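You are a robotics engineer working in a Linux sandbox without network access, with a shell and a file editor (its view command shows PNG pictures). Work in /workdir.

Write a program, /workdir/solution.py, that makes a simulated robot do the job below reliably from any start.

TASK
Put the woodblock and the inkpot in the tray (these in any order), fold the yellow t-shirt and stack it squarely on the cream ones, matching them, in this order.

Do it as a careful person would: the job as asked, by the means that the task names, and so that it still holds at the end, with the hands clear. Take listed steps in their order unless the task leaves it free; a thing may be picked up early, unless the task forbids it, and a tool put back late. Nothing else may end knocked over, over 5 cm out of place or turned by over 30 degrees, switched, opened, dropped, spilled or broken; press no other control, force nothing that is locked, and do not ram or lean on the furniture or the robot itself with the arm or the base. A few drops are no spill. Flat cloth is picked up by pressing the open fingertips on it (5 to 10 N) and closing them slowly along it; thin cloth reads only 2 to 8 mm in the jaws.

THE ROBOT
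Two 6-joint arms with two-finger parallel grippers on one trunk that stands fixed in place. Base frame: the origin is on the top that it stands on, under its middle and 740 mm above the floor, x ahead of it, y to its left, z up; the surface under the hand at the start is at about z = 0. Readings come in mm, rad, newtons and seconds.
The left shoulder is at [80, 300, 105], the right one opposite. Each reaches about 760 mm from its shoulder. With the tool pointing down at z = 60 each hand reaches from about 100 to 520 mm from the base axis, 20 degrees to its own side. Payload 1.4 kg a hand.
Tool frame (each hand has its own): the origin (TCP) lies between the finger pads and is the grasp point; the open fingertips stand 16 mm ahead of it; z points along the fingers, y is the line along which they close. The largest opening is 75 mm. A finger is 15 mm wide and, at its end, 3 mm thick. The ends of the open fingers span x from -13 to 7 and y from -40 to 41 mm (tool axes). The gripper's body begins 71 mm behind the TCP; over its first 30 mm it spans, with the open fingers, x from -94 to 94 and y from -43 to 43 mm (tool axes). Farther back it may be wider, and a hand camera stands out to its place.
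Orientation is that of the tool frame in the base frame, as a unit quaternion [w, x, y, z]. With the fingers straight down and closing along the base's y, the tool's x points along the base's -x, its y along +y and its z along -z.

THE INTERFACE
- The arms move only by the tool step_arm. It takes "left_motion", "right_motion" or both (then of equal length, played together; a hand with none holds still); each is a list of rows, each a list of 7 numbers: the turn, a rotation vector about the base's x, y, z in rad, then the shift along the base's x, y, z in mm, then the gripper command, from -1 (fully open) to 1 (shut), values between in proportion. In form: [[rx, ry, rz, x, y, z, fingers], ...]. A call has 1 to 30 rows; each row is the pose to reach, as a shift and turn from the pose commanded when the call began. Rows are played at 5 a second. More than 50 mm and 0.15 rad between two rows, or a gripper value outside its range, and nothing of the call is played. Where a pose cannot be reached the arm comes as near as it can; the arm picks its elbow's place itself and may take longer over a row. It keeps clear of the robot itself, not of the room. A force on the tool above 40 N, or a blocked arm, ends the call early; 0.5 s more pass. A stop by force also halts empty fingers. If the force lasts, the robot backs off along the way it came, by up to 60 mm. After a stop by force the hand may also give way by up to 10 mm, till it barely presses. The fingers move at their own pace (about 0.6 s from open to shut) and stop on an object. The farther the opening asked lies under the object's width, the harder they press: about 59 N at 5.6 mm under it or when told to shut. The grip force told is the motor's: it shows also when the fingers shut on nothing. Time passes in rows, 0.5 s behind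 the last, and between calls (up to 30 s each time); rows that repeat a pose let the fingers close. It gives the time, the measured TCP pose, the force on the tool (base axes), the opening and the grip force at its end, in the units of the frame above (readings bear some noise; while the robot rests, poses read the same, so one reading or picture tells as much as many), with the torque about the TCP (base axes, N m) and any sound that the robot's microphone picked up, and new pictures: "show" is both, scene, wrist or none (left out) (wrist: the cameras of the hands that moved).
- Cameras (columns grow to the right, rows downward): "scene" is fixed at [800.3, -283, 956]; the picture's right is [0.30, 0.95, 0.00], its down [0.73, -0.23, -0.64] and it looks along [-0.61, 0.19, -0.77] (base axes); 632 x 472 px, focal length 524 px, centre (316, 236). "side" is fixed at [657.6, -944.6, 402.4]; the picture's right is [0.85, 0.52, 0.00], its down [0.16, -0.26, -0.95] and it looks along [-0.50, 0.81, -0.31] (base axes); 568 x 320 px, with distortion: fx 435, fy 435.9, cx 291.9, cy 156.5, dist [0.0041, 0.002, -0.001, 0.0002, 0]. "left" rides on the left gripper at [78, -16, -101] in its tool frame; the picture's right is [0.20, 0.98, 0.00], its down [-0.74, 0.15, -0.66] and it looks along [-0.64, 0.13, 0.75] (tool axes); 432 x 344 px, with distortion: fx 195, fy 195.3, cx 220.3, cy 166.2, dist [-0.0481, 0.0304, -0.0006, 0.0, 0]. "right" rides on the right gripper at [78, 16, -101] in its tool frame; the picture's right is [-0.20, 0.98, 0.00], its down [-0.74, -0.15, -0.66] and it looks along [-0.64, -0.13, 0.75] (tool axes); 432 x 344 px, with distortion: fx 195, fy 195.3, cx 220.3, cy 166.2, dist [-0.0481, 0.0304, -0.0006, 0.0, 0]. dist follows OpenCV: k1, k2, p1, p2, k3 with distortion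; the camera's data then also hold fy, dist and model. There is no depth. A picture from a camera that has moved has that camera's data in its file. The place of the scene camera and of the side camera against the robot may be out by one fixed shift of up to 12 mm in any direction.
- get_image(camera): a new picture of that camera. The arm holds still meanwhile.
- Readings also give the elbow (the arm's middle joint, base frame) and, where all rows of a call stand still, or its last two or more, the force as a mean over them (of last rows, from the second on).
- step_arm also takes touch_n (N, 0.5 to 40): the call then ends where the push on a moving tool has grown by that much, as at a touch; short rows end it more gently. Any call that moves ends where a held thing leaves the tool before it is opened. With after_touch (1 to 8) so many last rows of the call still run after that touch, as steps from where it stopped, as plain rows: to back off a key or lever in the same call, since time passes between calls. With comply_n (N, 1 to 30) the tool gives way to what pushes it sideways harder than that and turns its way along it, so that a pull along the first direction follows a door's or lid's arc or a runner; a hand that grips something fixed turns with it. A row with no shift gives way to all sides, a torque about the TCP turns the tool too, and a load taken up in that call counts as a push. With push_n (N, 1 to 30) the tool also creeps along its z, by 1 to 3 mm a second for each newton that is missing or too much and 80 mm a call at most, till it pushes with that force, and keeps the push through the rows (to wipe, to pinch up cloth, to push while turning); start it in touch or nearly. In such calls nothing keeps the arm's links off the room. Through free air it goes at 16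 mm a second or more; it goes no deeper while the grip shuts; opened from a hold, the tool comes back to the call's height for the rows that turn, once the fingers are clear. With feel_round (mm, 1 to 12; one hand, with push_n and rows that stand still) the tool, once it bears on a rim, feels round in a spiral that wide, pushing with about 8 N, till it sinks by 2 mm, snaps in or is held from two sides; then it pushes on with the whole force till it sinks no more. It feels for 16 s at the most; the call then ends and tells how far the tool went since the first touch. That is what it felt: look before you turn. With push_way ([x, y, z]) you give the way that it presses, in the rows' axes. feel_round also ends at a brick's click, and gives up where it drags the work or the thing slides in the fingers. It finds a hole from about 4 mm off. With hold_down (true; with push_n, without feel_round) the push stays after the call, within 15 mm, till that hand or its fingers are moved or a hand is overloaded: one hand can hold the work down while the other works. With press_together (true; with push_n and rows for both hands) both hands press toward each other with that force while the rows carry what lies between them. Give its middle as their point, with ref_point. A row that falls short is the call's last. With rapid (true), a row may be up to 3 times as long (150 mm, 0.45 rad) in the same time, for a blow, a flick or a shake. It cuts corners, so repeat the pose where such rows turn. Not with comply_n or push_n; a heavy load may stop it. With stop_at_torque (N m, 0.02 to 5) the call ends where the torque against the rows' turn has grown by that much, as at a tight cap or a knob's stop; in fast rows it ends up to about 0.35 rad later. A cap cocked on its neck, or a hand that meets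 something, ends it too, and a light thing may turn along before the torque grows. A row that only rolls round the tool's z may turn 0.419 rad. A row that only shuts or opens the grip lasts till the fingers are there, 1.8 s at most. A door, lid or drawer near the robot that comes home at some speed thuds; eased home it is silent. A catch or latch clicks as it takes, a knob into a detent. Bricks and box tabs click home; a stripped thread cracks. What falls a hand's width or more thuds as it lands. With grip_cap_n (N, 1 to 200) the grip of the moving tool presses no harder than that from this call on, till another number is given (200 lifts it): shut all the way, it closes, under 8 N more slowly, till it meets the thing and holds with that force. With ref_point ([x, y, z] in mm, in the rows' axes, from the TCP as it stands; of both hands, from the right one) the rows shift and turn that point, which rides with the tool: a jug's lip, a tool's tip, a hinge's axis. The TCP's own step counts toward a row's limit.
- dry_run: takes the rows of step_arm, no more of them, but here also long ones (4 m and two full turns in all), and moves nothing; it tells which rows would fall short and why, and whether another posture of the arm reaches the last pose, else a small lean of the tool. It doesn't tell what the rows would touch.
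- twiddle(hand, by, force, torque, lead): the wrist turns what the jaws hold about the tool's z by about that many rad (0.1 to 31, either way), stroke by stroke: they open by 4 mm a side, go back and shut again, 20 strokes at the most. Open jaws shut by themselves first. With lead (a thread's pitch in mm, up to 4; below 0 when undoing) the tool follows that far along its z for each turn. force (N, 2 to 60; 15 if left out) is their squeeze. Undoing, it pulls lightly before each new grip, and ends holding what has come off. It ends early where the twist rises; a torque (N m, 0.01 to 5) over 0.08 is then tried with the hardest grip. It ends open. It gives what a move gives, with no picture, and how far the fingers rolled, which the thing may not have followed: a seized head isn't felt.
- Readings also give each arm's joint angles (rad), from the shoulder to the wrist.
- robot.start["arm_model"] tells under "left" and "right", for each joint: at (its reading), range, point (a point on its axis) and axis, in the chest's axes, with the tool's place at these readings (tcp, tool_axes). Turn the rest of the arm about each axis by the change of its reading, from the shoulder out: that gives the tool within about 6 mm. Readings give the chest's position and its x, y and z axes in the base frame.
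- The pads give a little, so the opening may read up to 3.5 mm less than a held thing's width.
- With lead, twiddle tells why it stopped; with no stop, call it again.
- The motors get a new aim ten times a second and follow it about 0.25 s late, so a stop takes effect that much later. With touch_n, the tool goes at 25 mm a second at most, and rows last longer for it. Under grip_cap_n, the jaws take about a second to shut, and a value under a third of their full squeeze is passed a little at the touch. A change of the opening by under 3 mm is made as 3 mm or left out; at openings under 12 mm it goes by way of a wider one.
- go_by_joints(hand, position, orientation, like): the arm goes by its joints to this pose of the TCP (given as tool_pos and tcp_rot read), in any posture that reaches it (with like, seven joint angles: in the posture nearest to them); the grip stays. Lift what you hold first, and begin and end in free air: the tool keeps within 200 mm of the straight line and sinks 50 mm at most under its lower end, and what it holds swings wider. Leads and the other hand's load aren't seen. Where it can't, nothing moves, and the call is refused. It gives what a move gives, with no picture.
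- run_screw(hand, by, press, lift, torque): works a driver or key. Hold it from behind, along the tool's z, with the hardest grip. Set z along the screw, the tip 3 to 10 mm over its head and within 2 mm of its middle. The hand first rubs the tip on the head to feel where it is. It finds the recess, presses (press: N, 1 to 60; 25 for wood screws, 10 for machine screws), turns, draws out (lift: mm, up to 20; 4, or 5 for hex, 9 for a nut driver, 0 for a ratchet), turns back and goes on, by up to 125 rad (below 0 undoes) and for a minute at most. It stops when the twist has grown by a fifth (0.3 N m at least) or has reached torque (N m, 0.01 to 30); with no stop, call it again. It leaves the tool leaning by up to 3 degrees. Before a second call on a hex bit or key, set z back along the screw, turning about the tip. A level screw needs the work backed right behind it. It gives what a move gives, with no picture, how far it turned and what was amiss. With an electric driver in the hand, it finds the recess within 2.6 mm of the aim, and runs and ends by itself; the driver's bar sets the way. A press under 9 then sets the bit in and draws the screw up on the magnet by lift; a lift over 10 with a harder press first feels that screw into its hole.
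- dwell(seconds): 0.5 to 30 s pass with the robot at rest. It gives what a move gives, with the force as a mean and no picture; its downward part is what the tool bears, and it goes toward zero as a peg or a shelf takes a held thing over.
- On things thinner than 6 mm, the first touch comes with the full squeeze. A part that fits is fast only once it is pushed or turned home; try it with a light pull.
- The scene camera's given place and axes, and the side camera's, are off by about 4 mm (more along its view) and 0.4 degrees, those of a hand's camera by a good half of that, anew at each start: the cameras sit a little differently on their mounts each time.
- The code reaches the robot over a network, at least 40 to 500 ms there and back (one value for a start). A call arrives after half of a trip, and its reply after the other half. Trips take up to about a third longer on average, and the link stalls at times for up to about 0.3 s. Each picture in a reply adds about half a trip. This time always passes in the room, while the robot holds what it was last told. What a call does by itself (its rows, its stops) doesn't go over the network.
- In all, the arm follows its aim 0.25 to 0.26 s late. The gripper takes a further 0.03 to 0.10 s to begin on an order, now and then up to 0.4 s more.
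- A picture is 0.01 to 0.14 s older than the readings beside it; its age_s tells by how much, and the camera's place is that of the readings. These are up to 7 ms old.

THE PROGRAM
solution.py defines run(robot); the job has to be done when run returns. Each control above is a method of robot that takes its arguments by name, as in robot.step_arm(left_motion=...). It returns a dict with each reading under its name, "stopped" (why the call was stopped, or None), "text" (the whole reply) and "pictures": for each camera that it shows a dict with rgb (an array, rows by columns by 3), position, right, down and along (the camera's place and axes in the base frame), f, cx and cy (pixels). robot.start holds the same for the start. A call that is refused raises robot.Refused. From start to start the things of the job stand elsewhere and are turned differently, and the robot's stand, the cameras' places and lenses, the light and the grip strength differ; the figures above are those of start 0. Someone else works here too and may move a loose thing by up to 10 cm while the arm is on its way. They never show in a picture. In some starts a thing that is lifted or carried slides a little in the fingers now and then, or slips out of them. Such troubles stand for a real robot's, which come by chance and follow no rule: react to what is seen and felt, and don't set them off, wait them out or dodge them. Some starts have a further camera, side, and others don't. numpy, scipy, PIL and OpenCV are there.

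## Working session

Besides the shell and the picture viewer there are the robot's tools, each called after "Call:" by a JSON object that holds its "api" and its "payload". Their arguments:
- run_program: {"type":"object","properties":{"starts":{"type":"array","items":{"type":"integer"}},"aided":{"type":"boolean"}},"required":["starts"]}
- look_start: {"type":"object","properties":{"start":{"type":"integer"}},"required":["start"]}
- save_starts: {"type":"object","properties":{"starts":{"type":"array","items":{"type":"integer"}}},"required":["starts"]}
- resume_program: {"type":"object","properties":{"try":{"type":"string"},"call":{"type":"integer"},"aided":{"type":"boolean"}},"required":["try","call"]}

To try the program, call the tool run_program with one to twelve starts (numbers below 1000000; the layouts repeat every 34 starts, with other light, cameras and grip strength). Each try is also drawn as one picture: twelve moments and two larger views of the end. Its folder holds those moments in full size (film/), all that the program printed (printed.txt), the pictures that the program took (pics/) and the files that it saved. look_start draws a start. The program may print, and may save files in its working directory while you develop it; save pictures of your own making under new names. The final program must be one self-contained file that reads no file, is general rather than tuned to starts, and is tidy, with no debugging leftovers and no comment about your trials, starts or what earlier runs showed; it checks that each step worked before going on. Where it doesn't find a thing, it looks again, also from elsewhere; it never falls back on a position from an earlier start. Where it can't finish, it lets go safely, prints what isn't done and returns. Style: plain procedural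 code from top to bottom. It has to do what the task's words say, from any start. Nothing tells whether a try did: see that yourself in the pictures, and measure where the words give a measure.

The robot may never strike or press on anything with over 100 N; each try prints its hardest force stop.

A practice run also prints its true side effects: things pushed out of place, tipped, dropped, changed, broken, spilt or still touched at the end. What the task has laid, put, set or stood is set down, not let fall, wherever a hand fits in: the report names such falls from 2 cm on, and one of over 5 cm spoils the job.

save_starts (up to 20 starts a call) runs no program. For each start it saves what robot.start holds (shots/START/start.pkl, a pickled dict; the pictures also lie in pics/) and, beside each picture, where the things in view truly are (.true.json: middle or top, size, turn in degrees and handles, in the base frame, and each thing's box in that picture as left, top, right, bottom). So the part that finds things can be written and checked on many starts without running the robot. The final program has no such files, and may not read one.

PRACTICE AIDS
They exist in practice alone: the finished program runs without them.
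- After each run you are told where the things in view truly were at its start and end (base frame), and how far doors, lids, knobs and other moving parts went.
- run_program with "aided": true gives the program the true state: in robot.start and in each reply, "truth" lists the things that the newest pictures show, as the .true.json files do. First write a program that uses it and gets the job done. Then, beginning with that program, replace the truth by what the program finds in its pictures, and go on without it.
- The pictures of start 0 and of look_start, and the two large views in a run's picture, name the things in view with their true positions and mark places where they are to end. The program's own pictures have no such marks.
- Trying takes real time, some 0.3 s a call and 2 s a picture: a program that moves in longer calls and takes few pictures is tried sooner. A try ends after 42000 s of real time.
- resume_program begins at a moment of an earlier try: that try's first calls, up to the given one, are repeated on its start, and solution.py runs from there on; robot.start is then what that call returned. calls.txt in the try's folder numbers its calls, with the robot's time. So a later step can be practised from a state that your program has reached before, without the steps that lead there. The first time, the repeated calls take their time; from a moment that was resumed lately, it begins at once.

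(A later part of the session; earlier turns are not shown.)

```bash
cd /workdir && cat dev/t10.py dev/t17.py dev/t18.py dev/util.py dev/piles.py; ls runs/011_start190 runs/011_start190/pics | head -120
```

```text
"""per start: after the drag, hang, halved (with the pinch points), side hang, laid"""
import sys;sys.path.insert(0,'/workdir/dev')
from t9 import *
ims=[];labs=[]
for spec in sys.argv[2:]:
    i,k=map(int,(spec+':0').split(':')[:2]);L=util.log(run,i);T0=None
    n=[n for n,e in enumerate(L) if any(x[0]=='lengths' for x in e.get('notes',[]))][k];col=[x for x in L[n]['notes'] if x[0]=='lengths'][0][2]
    hov=max(m for m in range(n) if L[m]['tag']=='take_shoulders.hover');c1=[x for e in L[:hov] for x in e.get('notes',[]) if x[0]=='collar1'][-1][2]
    lift=min(m for m in range(hov,n) if L[m]['tag'] in('lay_down.carry','halve.carry'));at(g,run,i,lift-1);tips=[tip_of(h) for h in HANDS]
    at(g,run,i,max(m for m in range(hov) if 'scene' in L[m]['r']['cams']));im,px=top(look('scene'),placed(c1,90,0),220,4);line(im,px,c1,(0,0,255))
    for t in tips: cv2.circle(im,tuple(px(t)),3,(255,0,255),-1)
    ims.append(im);labs.append(str(i))
    at(g,run,i,lift);P=(tip_of('left')+tip_of('right'))/2-[0,0,200];ims.append(util.crop(now['pictures']['scene'],P,560,N));labs.append('')
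    f=min([m for m in range(n,len(L)) if L[m]['tag']=='fold_sides.carry'] or [len(L)-1]);at(g,run,i,f-1);tips=[tip_of(h) for h in HANDS];w=[now[h+'_grip_width'] for h in HANDS]
    at(g,run,i,n);im,px=top(look('scene'),placed(col,110,0),220,tips[0][2]+5);line(im,px,col,(0,0,255))
    for t in tips: cv2.circle(im,tuple(px(t)),3,(255,0,255),-1)
    ims.append(im);labs.append('halved %.1f %.1f'%tuple(w))
    at(g,run,i,f);P=(tip_of('left')+tip_of('right'))/2-[0,0,160]
    ims.append(util.crop(now['pictures']['scene'],P,480,N) if 'scene' in now['pictures'] else im*0);labs.append('')
    m=[m for m in range(f,len(L)) if 'scene' in L[m]['r']['cams'] and L[m]['tag'].startswith(('flaws','straighten'))]
    if m:
        T0=pose([x for e in L[:m[0]+1] for x in e['r'].get('truth') or [] if x['name'].startswith('folded') and x['centre'][2]>30][-1]);at(g,run,i,m[0]);im,px=top(look('scene'),T0,160,66);cv2.polylines(im,[px(np.array([placed(T0,*q) for q in SQUARE*[229,189]]))],True,(0,0,255),1)
    ims.append(im);labs.append('')
mont(ims,'/workdir/pics/m.png',5,320,labs)
"""true hem corners and neck against the hands: hang, halved; hand poses in the side fold"""
import sys;sys.path.insert(0,'/workdir/dev')
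from ctx import *
g=parts('a','b','c');globals().update({k:v for k,v in g.items() if k[0]!='_'})
np.set_printoptions(precision=0,suppress=True,linewidth=250,legacy='1.25')
run=int(sys.argv[1])
def st(L,n):
    for e in L[:n+1]: now.update({a:b for a,b in e['r'].items() if a!='cams'})
for i in map(int,sys.argv[3:]):
    L=util.log(run,i);N=[n for e in L for n in e.get('notes',[])];t=[n for n in N if n[0]=='target'][0];F=np.array(t[1]);z=t[2]
    f=lambda p:np.append(in_frame(F,p),p[2]-z)
    if 'h' in sys.argv[2]:
        k=[n for n,e in enumerate(L) if e['tag'] in('halve.carry','lay_down.carry') and 'left_tool_pos' in e['r']]
        if not k: continue
        st(L,k[0]);y=util.yel(L[k[0]]);o='%d s%d z%d hang L%s R%s'%(i,t[3],z,f(tip_of('left')),f(tip_of('right')))
        if y: o+=' hem %s %s nk %s'%(*[f(c) for c in y['own_corners'][:2]],f(y['neck']))
        st(L,k[1]);o+=' turn %s %s'%(f(tip_of('left'))[::2],f(tip_of('right'))[::2])
        n=[n for n,e in enumerate(L) if any(x[0]=='lengths' for x in e.get('notes',[]))][0];y=util.yel(L[n]);st(L,k[3])
        o+=' end %s %s | hem %s %s nk %s top %d'%(f(tip_of('left'))[:2],f(tip_of('right'))[:2],*[f(c) for c in y['own_corners'][:2]],f(y['neck']),y['top_z']-z)
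        print(o,np.array([x for x in L[n]['notes'] if x[0]=='lengths'][0][1]))
    if 's' in sys.argv[2]:
        k=[n for n,e in enumerate(L) if e['tag']=='fold_sides.carry' and 'left_tool_pos' in e['r']]
        if not k: continue
        F=pose([x for e in L[:k[0]+1] for x in e['r'].get('truth') or [] if x['name'].startswith('folded') and x['centre'][2]>30][-1]);z=48;o='%d s%d'%(i,t[3])
        for n in (k[0],k[1],k[3]):
            st(L,n);o+=' |'+''.join(' %s%s'%(f(tip_of(h)),np.array(attitude_of(h))[1:]) for h in HANDS)
        print(o)
"""zoomed raw crops: t18.py run tag:cam:k[:x0:y0:w:h],... ids"""
import sys;sys.path.insert(0,'/workdir/dev')
from ctx import *
import os
run=int(sys.argv[1]);specs=[s.split(':') for s in sys.argv[2].split(',')];ims=[];labs=[]
for i in map(int,sys.argv[3:]):
    L=util.log(run,i)
    for tag,cam,k,*box in specs:
        idx=[n for n,e in enumerate(L) if e['tag']==tag and cam in e['r']['cams']]
        try:
            n=idx[int(k)];p=pic(run,i,L,n,cam);im=p['rgb'][...,::-1].copy()
            if len(box)==4: x,y,w,h=map(int,box);im=im[y:y+h,x:x+w]
            if len(box)==1:
                y=[util.yel(e) for e in L[:n+1] if util.yel(e)][-1];im=util.crop(p,y['centre'],int(box[0]),480)
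            if len(box)==2:
                y=[util.yel(e) for e in L[:n+1] if util.yel(e)][-1];im=util.crop(p,y['centre'],int(box[0]),480);h=int(240*int(box[1])/int(box[0]));im=im[240-h:240+h]
            im=np.clip(255*(im/255.)**.8,0,255).astype(np.uint8);ims.append(im);labs.append('%d %d %s %s'%(i,n,tag[-14:],cam))
        except IndexError:
            if not os.environ.get('SKIP'): ims.append(np.zeros((100,432,3),np.uint8));labs.append('')
mont(ims,'/workdir/pics/m.png',int(os.environ.get('C',len(specs))),int(os.environ.get('W',432)),labs)
import pickle,json,numpy as np,cv2
def proj(p,P):
    d=np.asarray(P,float)-np.array(p['position']);x=d@p['right'];y=d@p['down'];z=d@p['along']
    x,y=x/z,y/z
    if p.get('dist') is not None:
        k1,k2,p1,p2,k3=p['dist'];r=x*x+y*y;s=1+k1*r+k2*r*r+k3*r**3
        x,y=x*s+2*p1*x*y+p2*(r+2*x*x),y*s+p1*(r+2*y*y)+2*p2*x*y
    return np.stack([p['f']*x+p['cx'],p.get('fy',p['f'])*y+p['cy']],-1)
def start(i): return pickle.load(open(f'/workdir/shots/{i%34}/start.pkl','rb'))
def things(i):
    T={}
    for c in ['side','left','right','scene']:
        for x in json.load(open(f'/workdir/shots/{i%34}/pics/000_{c}.true.json'))['things']:
            n=x['name']
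            if n=='tray' and 'top' in x: n='traytop'
            if n.startswith('folded'): n='cream%d'%(x['centre'][2]>30)
            T[n]=x
    return T
def load(f):
    p=json.load(open(f[:-4]+'.json'));p['rgb']=cv2.imread(f)[...,::-1].copy()
    for k in ('position','right','down','along'):p[k]=np.array(p[k])
    return p
import glob
def topview(p,x0=0,x1=620,y0=-800,y1=200,z=3,s=1.):
    X,Y=np.meshgrid(np.arange(x0,x1,s),np.arange(y0,y1,s),indexing='ij')
    uv=proj(p,np.stack([X,Y,z+0*X],-1)).astype(np.float32)
    return cv2.remap(p['rgb'][...,::-1].copy(),uv[...,0],uv[...,1],cv2.INTER_CUBIC)
def log(run,i): return pickle.load(open(f'/workdir/runs/{run:03d}_start{i}/log.pkl','rb'))
def pics(run,i,tag,cam):
    """files of the pictures that camera took in calls with this tag"""
    L=log(run,i);fs=sorted(glob.glob(f'/workdir/runs/{run:03d}_start{i}/pics/*_{cam}.png'))
    tags=[e['tag'] for e in L if cam in e['r']['cams']]
    return [f for f,t in zip(fs,tags) if t==tag]
def yel(e): return ([x for x in e['r'].get('truth') or [] if x['name'].startswith('yel')] or [None])[0]
def crop(p,P,mm,n=480):
    u=proj(p,P);s=np.dot(np.array(P)-p['position'],p['along'])/p['f'];k=n/(mm/s)
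    return cv2.warpAffine(p['rgb'][...,::-1].copy(),np.array([[k,0,n/2-k*u[0]],[0,k,n/2-k*u[1]]]),(n,n),flags=cv2.INTER_CUBIC)
PILES=[(359,42),(431,231),(401,40),(430,-12),(412,34),(415,97),(362,-27),(394,28),(453,308),(339,78),(421,364),(409,147),(366,27),(382,62),(368,34),(388,93),(370,-19),(353,-2),(373,79),(410,190),(364,-21),(342,5),(389,-15),(433,110),(404,100),(398,7),(387,58),(371,-3),(378,4),(463,376),(370,-3),(356,91),(407,36),(402,20)]
def truepile(): b=TRUTH['cream1'];return np.array([*b['centre'][:2],b['yaw']%180-90])
def layout(): c=TRUTH['cream1']['centre'] if 'cream1' in TRUTH else (0,0);return int(np.argmin([np.hypot(*np.subtract(p,c[:2])) for p in PILES]))
def report(t):
    y=TRUTH['yellow t-shirt'];c=in_frame(truepile(),y['corners']);note(t,c.min(0),c.max(0),in_frame(truepile(),y['neck']),y['top_z']-48)
def views(pile):
    move({'right':swing('right',(300,-330,170),0,50)},600)
    for a,b in((40,-40),(-70,40)):
        p=placed(pile,a,b);move({'left':swing('left',(*p,170),0,75)},500,show='wrist')
runs/011_start190:
calls.txt
film
film.png
log.pkl
pics
printed.txt
solution.py

runs/011_start190/pics:
000_left.json
000_left.png
000_right.json
000_right.png
000_scene.json
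000_scene.png
000_side.json
000_side.png
001_scene.json
001_scene.png
002_left.json
002_left.png
003_left.json
003_left.png
006_left.json
006_left.png
007_left.json
007_left.png
009_left.json
009_left.png
010_left.json
010_left.png
011_left.json
011_left.png
014_left.json
014_left.png
016_left.json
016_left.png
017_left.json
017_left.png
020_scene.json
020_scene.png
021_left.json
021_left.png
022_left.json
022_left.png
022_right.json
022_right.png
023_scene.json
023_scene.png
024_right.json
024_right.png
025_right.json
025_right.png
026_right.json
026_right.png
029_right.json
029_right.png
031_scene.json
031_scene.png
032_left.json
032_left.png
032_right.json
032_right.png
033_left.json
033_left.png
033_right.json
033_right.png
035_left.json
035_left.png
035_right.json
035_right.png
036_right.json
036_right.png
037_left.json
037_left.png
037_right.json
037_right.png
039_right.json
039_right.png
040_scene.json
040_scene.png
041_side.json
041_side.png
046_left.json
046_left.png
046_right.json
046_right.png
047_scene.json
047_scene.png
048_left.json
048_left.png
048_right.json
048_right.png
049_left.json
049_left.png
050_left.json
050_left.png
052_left.json
052_left.png
052_right.json
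052_right.png
053_left.json
053_left.png
053_right.json
053_right.png
054_right.json
054_right.png
056_scene.json
056_scene.png
057_side.json
057_side.png
061_left.json
061_left.png
061_right.json
061_right.png
063_scene.json
063_scene.png
064_side.json
064_side.png
```

```bash
cd /workdir && python3 dev/t10.py 011 190 193 195 198
```

```text
(no output)
```

View /workdir/pics/m.png

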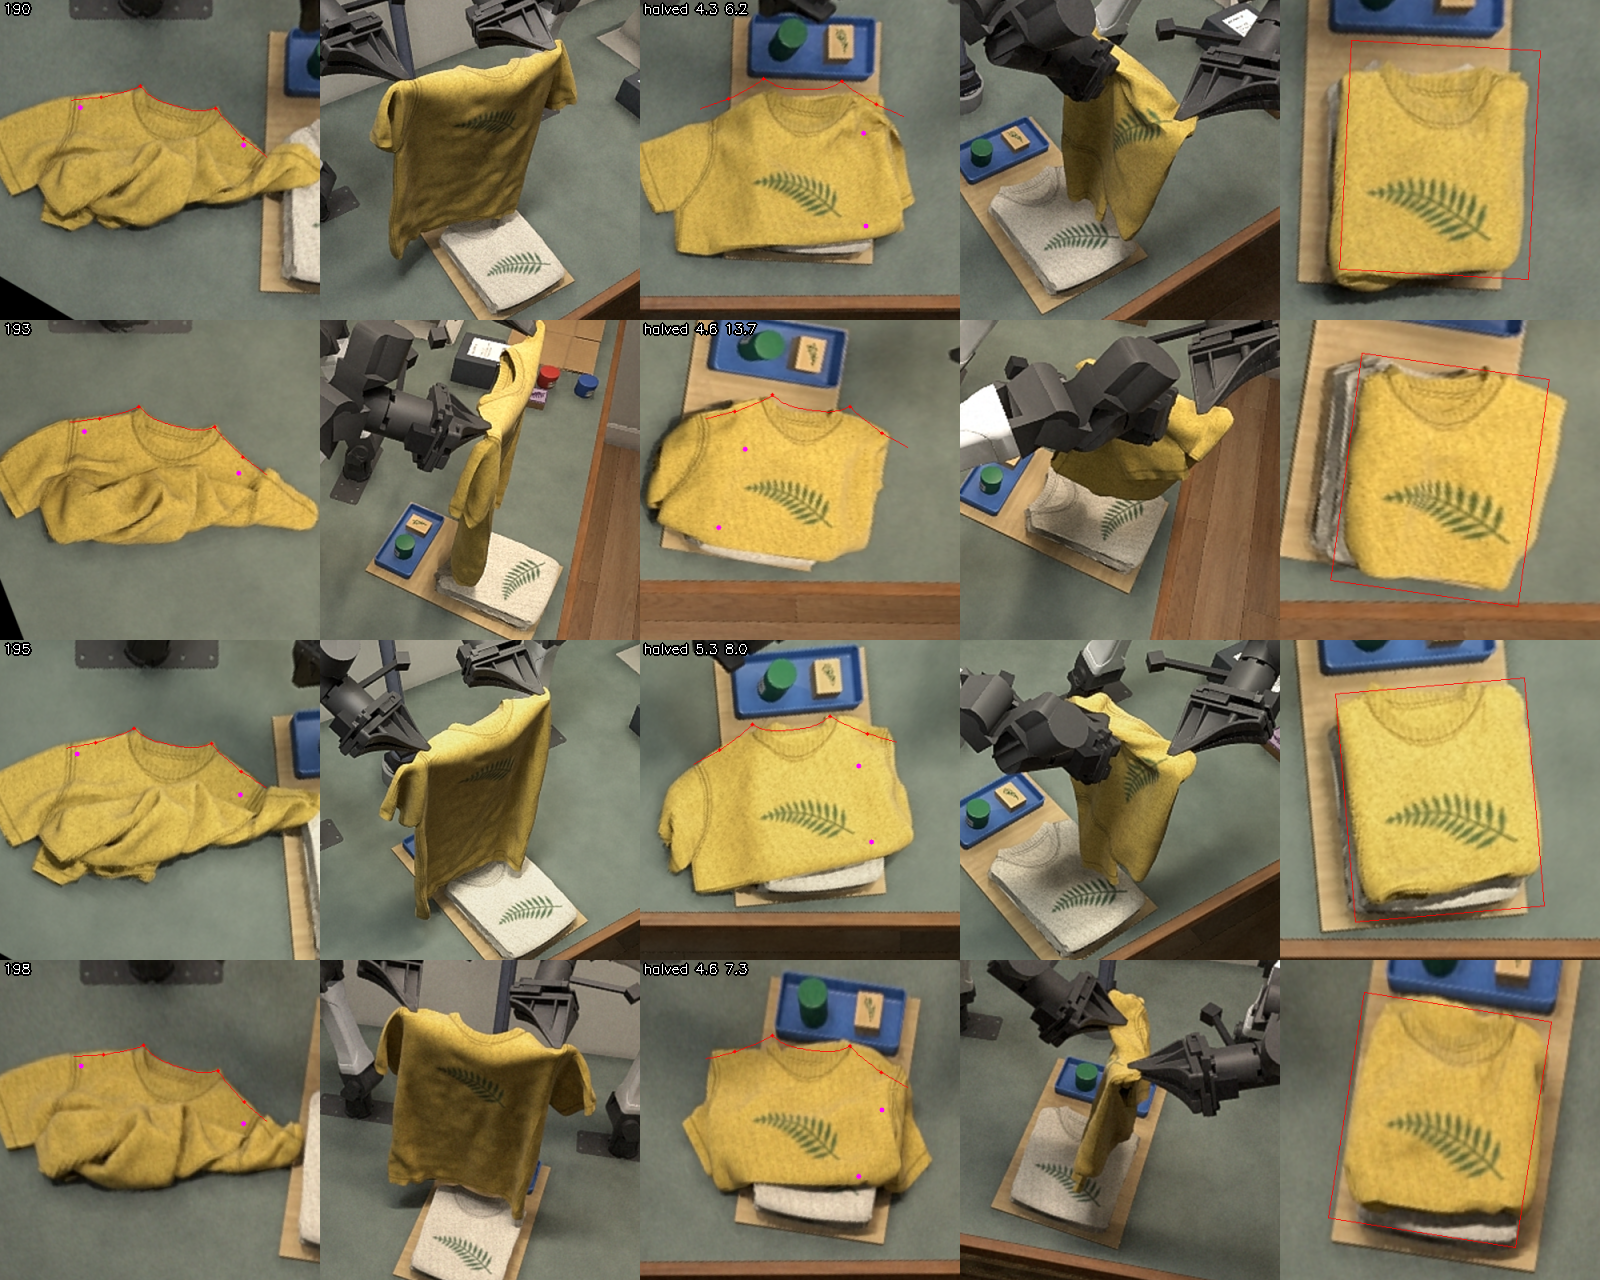

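```bash
cd /workdir && python3 dev/t17.py 011 h 172 178 180 190 193 195 197 198 199 200 201 202; python3 dev/t17.py 008 h 68 71 77 74 81 87 90 94 92 73 79 85 2>&1 | tail -12; cat dev/cloth.py | head -150
```

```text
172 s1 z48 hang L[ 44. 111. 395.] R[  26. -130.  409.] hem [111. -75.  58.] [ 38. 150. 154.] nk [ 13.  -5. 370.] turn [261. 187.] [253. 180.] end [ 34. 105.] [  40. -131.] | hem [ 95. -51. -21.] [179. 139. -17.] nk [ 4. -7.  0.] top 30 [254. 254. 252.]
178 s1 z0 hang L[ 35. 102. 410.] R[  38. -125.  409.] hem [ 114. -149.   29.] [119.  48.  33.] nk [  4.  -9. 375.] turn [257. 189.] [256. 181.] end [29. 95.] [  37. -122.] | hem [  61. -149.    2.] [75. 63.  1.] nk [33. -7. 12.] top 46 [202. 206. 204.]
180 s1 z0 hang L[ 41. 115. 403.] R[  39. -126.  405.] hem [  72. -133.   23.] [81. 42. 35.] nk [  3.   2. 385.] turn [260. 190.] [260. 179.] end [ 33. 116.] [  39. -122.] | hem [  25. -130.    2.] [56. 69.  2.] nk [4. 5. 4.] top 48 [210. 202. 188.]
190 s1 z48 hang L[ 50. 125. 402.] R[  34. -120.  406.] hem [  74. -172.   60.] [ 71. 106.  20.] nk [ 19.  18. 378.] turn [266. 189.] [261. 179.] end [ 44. 114.] [  45. -119.] | hem [  94. -145.  -47.] [ 26. 122.  -2.] nk [31. 25. 10.] top 30 [224. 218. 212.]
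193 s-1 z48 hang L[ 24.  96. 403.] R[  37. -134.  405.] hem [ 85. -97.  30.] [ 59. 104.  25.] nk [  1. -16. 378.] turn [245. 184.] [252. 185.] end [29. 92.] [  34. -133.] | hem [ 103. -108.    2.] [ 58.  83. -47.] nk [ 13. -20.   2.] top 23 [216. 216. 216.]
195 s1 z48 hang L[ 29. 131. 391.] R[  13. -105.  407.] hem [  74. -135.   36.] [88. 86. 17.] nk [-13.  17. 380.] turn [242. 190.] [234. 180.] end [ 21. 127.] [  23. -106.] | hem [ 65. -96. -46.] [60. 93.  4.] nk [-5. 18.  5.] top 23 [208. 202. 200.]
197 s1 z48 hang L[ 33. 116. 387.] R[  20. -112.  409.] hem [  76. -162.   18.] [100.  93.   4.] nk [ 11.  -5. 367.] turn [249. 190.] [245. 178.] end [ 27. 107.] [  31. -117.] | hem [  70. -132.  -46.] [83. 91.  5.] nk [  9. -18.   9.] top 26 [210. 204. 200.]
198 s1 z48 hang L[ 38. 130. 398.] R[  20. -113.  409.] hem [  73. -143.   29.] [ 80. 121.  20.] nk [  8.  10. 378.] turn [251. 188.] [246. 184.] end [ 29. 125.] [  31. -113.] | hem [  57. -113.  -46.] [ 59. 134.  -8.] nk [12.  6.  5.] top 28 [200. 196. 188.]
199 s1 z0 hang L[ 29. 106. 401.] R[  28. -119.  404.] hem [ 100. -143.   40.] [55. 89.  2.] nk [ -3.  -2. 368.] turn [254. 194.] [250. 185.] end [ 24. 100.] [  28. -117.] | hem [  39. -159.    2.] [58. 77.  3.] nk [22.  2. 21.] top 43 [206. 202. 198.]
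200 s1 z48 hang L[ 49. 106. 401.] R[  27. -121.  409.] hem [  81. -180.   45.] [78. 74.  5.] nk [ 11.  11. 382.] turn [262. 187.] [256. 179.] end [ 39. 100.] [  41. -120.] | hem [  79. -131.  -46.] [87. 83.  1.] nk [24. 12. 11.] top 33 [206. 206. 202.]
201 s-1 z48 hang L[ 37. 113. 397.] R[  49. -109.  408.] hem [ 117. -105.   15.] [71. 86.  8.] nk [ 19.  -1. 385.] turn [263. 187.] [264. 183.] end [ 38. 105.] [  49. -110.] | hem [ 103. -116.   -8.] [ 39.  82. -35.] nk [ 32. -13.  10.] top 24 [208. 206. 206.]
202 s1 z48 hang L[ 44. 120. 393.] R[  25. -121.  407.] hem [  83. -169.   44.] [ 74. 112.   7.] nk [ 12.   9. 356.] turn [258. 190.] [251. 182.] end [ 37. 110.] [  39. -121.] | hem [  87. -116.  -46.] [ 78. 107.   1.] nk [39.  6. 17.] top 38 [208. 200. 192.]
"""local two-layer shirt (XPBD) + rasteriser"""
import numpy as np,cv2
from scipy.spatial import Delaunay
from jit import jit,arr
H0=11.5
def pattern():
    half=[((0,56),'s'),((29,100),'s'),((45,140),'s'),((140,230),'o'),((198,178),'s'),((180,163),'s'),((428,163),'o')]
    pts=[(np.array(p,float),k) for p,k in half];pts+=[(np.array([p[0],-p[1]]),k) for (p,_),k in zip(pts[::-1],['s','s','o','s','s','s','n'])]
    out=[];key={};U=[];side=[];T=[]
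    for face,depth in ((1,58),(-1,13)):
        B=[];seam=[]
        for i,(p,k) in enumerate(pts):
            q=pts[(i+1)%len(pts)][0]
            if k=='n':
                t=np.linspace(0,np.pi,200);c=np.stack([depth*np.sin(t),-56*np.cos(t)],1);s=np.r_[0,np.cumsum(np.linalg.norm(np.diff(c,axis=0),axis=1))];n=round(s[-1]/H0)
                seg=[c[np.searchsorted(s,s[-1]*j/n)] for j in range(n)]
            else: n=max(1,round(np.linalg.norm(q-p)/H0));seg=[p+(q-p)*j/n for j in range(n)]
            B+=seg;seam+=[k=='s' or j==0 for j in range(n)]
        B=np.array(B);poly=B.astype(np.float32)
        rg=np.random.RandomState(face+5)
        G=np.array([(u+(j%2)*H0/2,j*H0*.866) for j in range(-26,27) for u in np.arange(0,440,H0)])+rg.randn(53*39,2)*.5
        G=G[[cv2.pointPolygonTest(poly,tuple(map(float,g)),True)>H0*.55 for g in G]]
        Q=np.vstack([B,G])
        for it in range(6):
            t=Delaunay(Q).simplices;t=t[[cv2.pointPolygonTest(poly,tuple(map(float,c)),True)>1 for c in Q[t].mean(1)]]
            if it==5: break
            s=np.zeros_like(Q);n=np.zeros(len(Q))
            for a in range(3): np.add.at(s,t[:,a],Q[t].sum(1)-Q[t[:,a]]);np.add.at(n,t[:,a],2)
            Q[len(B):]=(s/n[:,None])[len(B):]
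        ix=[]
        for j,q in enumerate(Q):
            sm=j<len(B) and seam[j];k=(round(q[0],2),round(q[1],2))
            if sm and k in key: ix.append(key[k]);continue
            ix.append(len(U));U.append(q);side.append(0 if sm else face)
            if sm: key[k]=ix[-1]
        a,b=Q[t[:,1]]-Q[t[:,0]],Q[t[:,2]]-Q[t[:,0]];f=(a[:,0]*b[:,1]-a[:,1]*b[:,0])*face<0;t[f]=t[f][:,::-1]
        T+=[(*np.array(ix)[x],face) for x in t]
    return np.array(U),np.array(side),np.array(T)
UV,SIDE,TRI=pattern();N=len(UV);NT=len(TRI)
ed={}
for t in TRI:
    for k in range(3): ed.setdefault(tuple(sorted((t[k],t[(k+1)%3]))),[]).append(t[(k+2)%3])
rg=np.random.RandomState(0);EL=list(ed);rg.shuffle(EL);NE=len(EL);BL=[(*e,*ed[e]) for e in EL if len(ed[e])==2];NB=len(BL)
X=arr('X',N,'v');P=arr('P',N,'v');V=arr('V',N,'v');E=arr('E',2*NE,'i');RL=arr('RL',NE,'f');BI=arr('BI',4*NB,'i');BK=arr('BK',2*NB,'v');T=arr('T',4*NT,'i');TG=arr('TG',4*NT,'v')
HEAD=arr('HEAD',32768,'i');NEXT=arr('NEXT',NT,'i');CEN=arr('CEN',NT,'v');MAXC=200000;CI=arr('CI',2*MAXC,'i');CS=arr('CS',MAXC,'f');K=arr('K',16,'i');F=arr('F',16,'f')
BOX=arr('BOX',64,'v');AT=arr('AT',256,'i');AW=arr('AW',256,'v');AP=arr('AP',256,'v');AV=arr('AV',256,'v')
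UVV=arr('UVV',N,'v');UVT=arr('UVT',NT,'v');UVV[:,:2]=UV;UVV[:,2]=SIDE;UVT[:,:2]=UV[TRI[:,:3]].mean(1);UVT[:,2]=TRI[:,3]
E[:]=np.array(EL).ravel();RL[:]=[np.linalg.norm(UV[a]-UV[b]) for a,b in EL];BI[:]=np.array(BL).ravel();T[:]=TRI.ravel()
def cot(a,b): return a@b/abs(a[0]*b[1]-a[1]*b[0])
def area(a,b): return abs(a[0]*b[1]-a[1]*b[0])/2
MASS=sum(area(UV[t[1]]-UV[t[0]],UV[t[2]]-UV[t[0]]) for t in TRI)/N;DT=1/1500
KS=[];AS=[]
for a,b,c,d in BL:
    e=UV[b]-UV[a];c1,c2,c3,c4=cot(e,UV[c]-UV[a]),cot(e,UV[d]-UV[a]),cot(-e,UV[c]-UV[b]),cot(-e,UV[d]-UV[b])
    KS.append([c1/(c1+c3),c2/(c2+c4),(c1+c3)/np.sqrt(e@e),(c2+c4)/np.sqrt(e@e),e@e]);AS.append(area(e,UV[c]-UV[a])+area(e,UV[d]-UV[a]))
KS=np.array(KS);AS=np.array(AS)
def material(c=15,mu_t=.5,mu_c=.6,damp=3.,squash=.3,th=2.):
    p,q,a,b,ee=KS.T;den=a*a+b*b+(a*p+b*q)**2+(a*(1-p)+b*(1-q))**2+MASS*AS/ee/(9810*c**3*DT*DT)
    BK[:NB]=np.stack([p,q,a/den,b/den],1)
    F[:6]=[mu_t,mu_c,1-damp*DT,squash,th,0]
@jit
def geom():
    for t in range(0,4*NT,4):
        a=X[T[t]];u=X[T[t+1]]-a;v=X[T[t+2]]-a;n=cross(u,v);s=1/(dot(n,n)+1e-6)
        TG[t]=a;TG[t+1]=n*sqrt(s);TG[t+2]=cross(v,n)*s;TG[t+3]=cross(n,u)*s
@jit
def broad():
    geom()
    for i in range(32768): HEAD[i]=-1
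    for t in range(NT):
        c=(X[T[4*t]]+X[T[4*t+1]]+X[T[4*t+2]])*.333333;CEN[t]=c;c=c*.08
        h=(int(c.x)&31)|((int(c.y)&31)<<5)|((int(c.z)&31)<<10);NEXT[t]=HEAD[h];HEAD[h]=t
    m=0
    for i in range(N):
        p=X[i];c=p*.08;cx=int(c.x);cy=int(c.y);cz=int(c.z)
        for z in range(cz-1,cz+2):
            for y in range(cy-1,cy+2):
                for x in range(cx-1,cx+2):
                    t=HEAD[(x&31)|((y&31)<<5)|((z&31)<<10)]
                    while t>=0:
                        r=p-CEN[t]
                        if dot(r,r)<130:
                            q=4*t;r=p-TG[q];d=dot(r,TG[q+1]);u=dot(r,TG[q+2]);v=dot(r,TG[q+3])
                            if abs(d)<6 and min(u,v,1-u-v)>-.33 and T[q]!=i and T[q+1]!=i and T[q+2]!=i and m<MAXC:
                                CI[2*m]=i;CI[2*m+1]=q;CS[m]=1.
                                r=UVV[i]-UVT[t]
                                if d<0 or r.x*r.x+r.y*r.y<70 and UVV[i].z*UVT[t].z<0: CS[m]=-1.
                                m+=1
                        t=NEXT[t]
    K[0]=m
@jit
def sub():
    g=vec(0,0,-9810*1.0)*DT;f=F[2];sq=F[3]*.5;th=F[4]
    for i in range(N):
        v=(V[i]+g)*f;P[i]=X[i];X[i]=X[i]+v*DT
    for k in range(NB):
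        q=4*k;a=BI[q];b=BI[q+1];c=BI[q+2];d=BI[q+3];w=BK[k];o=X[a]
        e=X[b]-o;u=cross(e,X[c]-o);v=cross(X[d]-o,e);s=1/sqrt(vec(dot(u,u),dot(v,v),dot(e,e),1)+1e-4);u=u*s.x;v=v*s.y
        h=sqrt(max(dot(u,v)*.5+.5,1e-4));h=min(max(dot(cross(u,v),e)*s.z/(2*h*(1+h)),-1),1);h=h*(4-.86*h*h)
        u=u*(h*w.z);v=v*(h*w.w)
        X[c]+=u;X[d]+=v;r=u*w.x+v*w.y;X[b]-=r;X[a]=o-u-v+r
    for k in range(NE):
        a=E[2*k];b=E[2*k+1];r=X[b]-X[a];e=1-RL[k]/sqrt(dot(r,r));r=r*max(e*.5,e*sq)
        X[a]+=r;X[b]-=r
    for k in range(K[2]):
        q=AT[k];a=T[q];b=T[q+1];c=T[q+2];w=AW[k];AP[k]+=AV[k]
        r=(AP[k]-X[a]*w.x-X[b]*w.y-X[c]*w.z)*w.w
        X[a]+=r*w.x;X[b]+=r*w.y;X[c]+=r*w.z
    geom()
    for k in range(K[0]):
        i=CI[2*k];q=CI[2*k+1];r=X[i]-TG[q];n=TG[q+1]*CS[k];h=dot(r,n)
        if h>th+.3: continue
        u=dot(r,TG[q+2]).x;v=dot(r,TG[q+3]).x;w=1-u-v;o=min(u,v,w)
        if o<-.03:
            if h<0: CS[k]=-CS[k]
            if o<-.2: continue
        u=max(u,0);v=max(v,0);w=max(w,0);s=1/(u+v+w);u*=s;v*=s;w*=s
        a=T[q];b=T[q+1];c=T[q+2];r=X[i]-X[a]*w-X[b]*u-X[c]*v
        if o<-.03:
            h=sqrt(dot(r,r))+1e-6;n=r/h
        else: h=dot(r,n)
        if h>=th: continue
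        e=min(th-h,1.);m=r-(P[i]-P[a]*w-P[b]*u-P[c]*v);mn=dot(m,n);m=m-n*mn
        e=min(e,max(-mn,0)+.06)
        r=(n*e-m*min(1,F[1]*e/(sqrt(dot(m,m))+1e-9)))/(1+u*u+v*v+w*w)
        X[i]+=r;X[a]-=r*w;X[b]-=r*u;X[c]-=r*v
    for k in range(0,4*K[1],4):
        o=BOX[k];hs=BOX[k+1];ax=BOX[k+2];ay=vec(-ax.y,ax.x,0);rad=BOX[k+3].x
        for i in range(N):
            r=X[i]-o
            if r.z>hs.z+rad: continue
            r=vec(dot(r,ax),dot(r,ay),r.z);r=r-min(max(r,-hs),hs);h=sqrt(dot(r,r))
            if h>=rad or h<1e-6: continue
            n=(ax*r.x+ay*r.y+vec(0,0,r.z))/h;e=rad-h;m=X[i]-P[i];m=m-n*dot(m,n)
            X[i]+=n*e-m*min(1,BOX[k+3].y*e/(sqrt(dot(m,m))+1e-9))
    top=0.
    for i in range(N):
        v=(X[i]-P[i])/DT;V[i]=v;top+=dot(v,v)
    F[5]=sqrt(top/N)
@jit
def advance(n:int):
    for j in range(n):
        broad()
        for k in range(10): sub()
def boxes(L):
    """(centre, half size, yaw deg, rounding, mu)"""
    for k,(c,h,yaw,rad,mu) in enumerate(L):
        BOX[4*k:4*k+4]=[[*c,0],[*(np.array(h)-rad),0],[np.cos(np.radians(yaw)),np.sin(np.radians(yaw)),0,0],[rad+1,mu,0,0]]
    K[1]=len(L)
def flat(p,yaw):
```

```bash
cd /workdir && C=4 W=400 SKIP=1 python3 dev/t18.py 011 halve.carry:side:0:520 172 178 180 190 193 195 197 198 199 200 201 202; cat runs/011_start190/calls.txt | cut -c1-200 | head -80
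```

```text
1 1.7 s step_arm
2 4.0 s step_arm
3 5.4 s step_arm
4 7.8 s step_arm
5 11.5 s step_arm
6 13.3 s step_arm
7 15.2 s step_arm
8 18.1 s step_arm
9 19.6 s step_arm
10 22.0 s step_arm
11 26.1 s step_arm
12 27.9 s step_arm
13 29.8 s step_arm
14 31.3 s step_arm
15 33.0 s step_arm
16 35.3 s step_arm
17 37.9 s step_arm
18 39.6 s step_arm
19 42.2 s step_arm
20 43.5 s step_arm
21 50.8 s step_arm
22 54.9 s step_arm
23 56.8 s step_arm
24 58.3 s step_arm
25 61.7 s step_arm
26 63.3 s step_arm
27 66.2 s step_arm
28 68.0 s step_arm
29 69.3 s step_arm
30 72.0 s step_arm
31 76.5 s step_arm
32 76.7 s get_image
33 79.2 s step_arm
34 81.5 s step_arm
35 82.6 s step_arm
36 84.4 s step_arm
37 87.3 s step_arm
38 89.3 s step_arm
39 90.6 s step_arm
40 93.7 s step_arm
41 95.9 s step_arm
42 97.5 s step_arm
43 104.8 s step_arm
44 108.3 s step_arm
45 108.5 s get_image
46 110.6 s step_arm
47 112.6 s step_arm
48 113.4 s step_arm
49 114.9 s step_arm
50 115.1 s get_image
51 115.3 s get_image
52 117.5 s step_arm
53 124.4 s step_arm
54 126.4 s step_arm
55 129.0 s step_arm
56 131.0 s step_arm
57 132.5 s step_arm
58 132.8 s get_image
59 134.3 s step_arm
60 136.2 s step_arm
61 137.7 s step_arm
```

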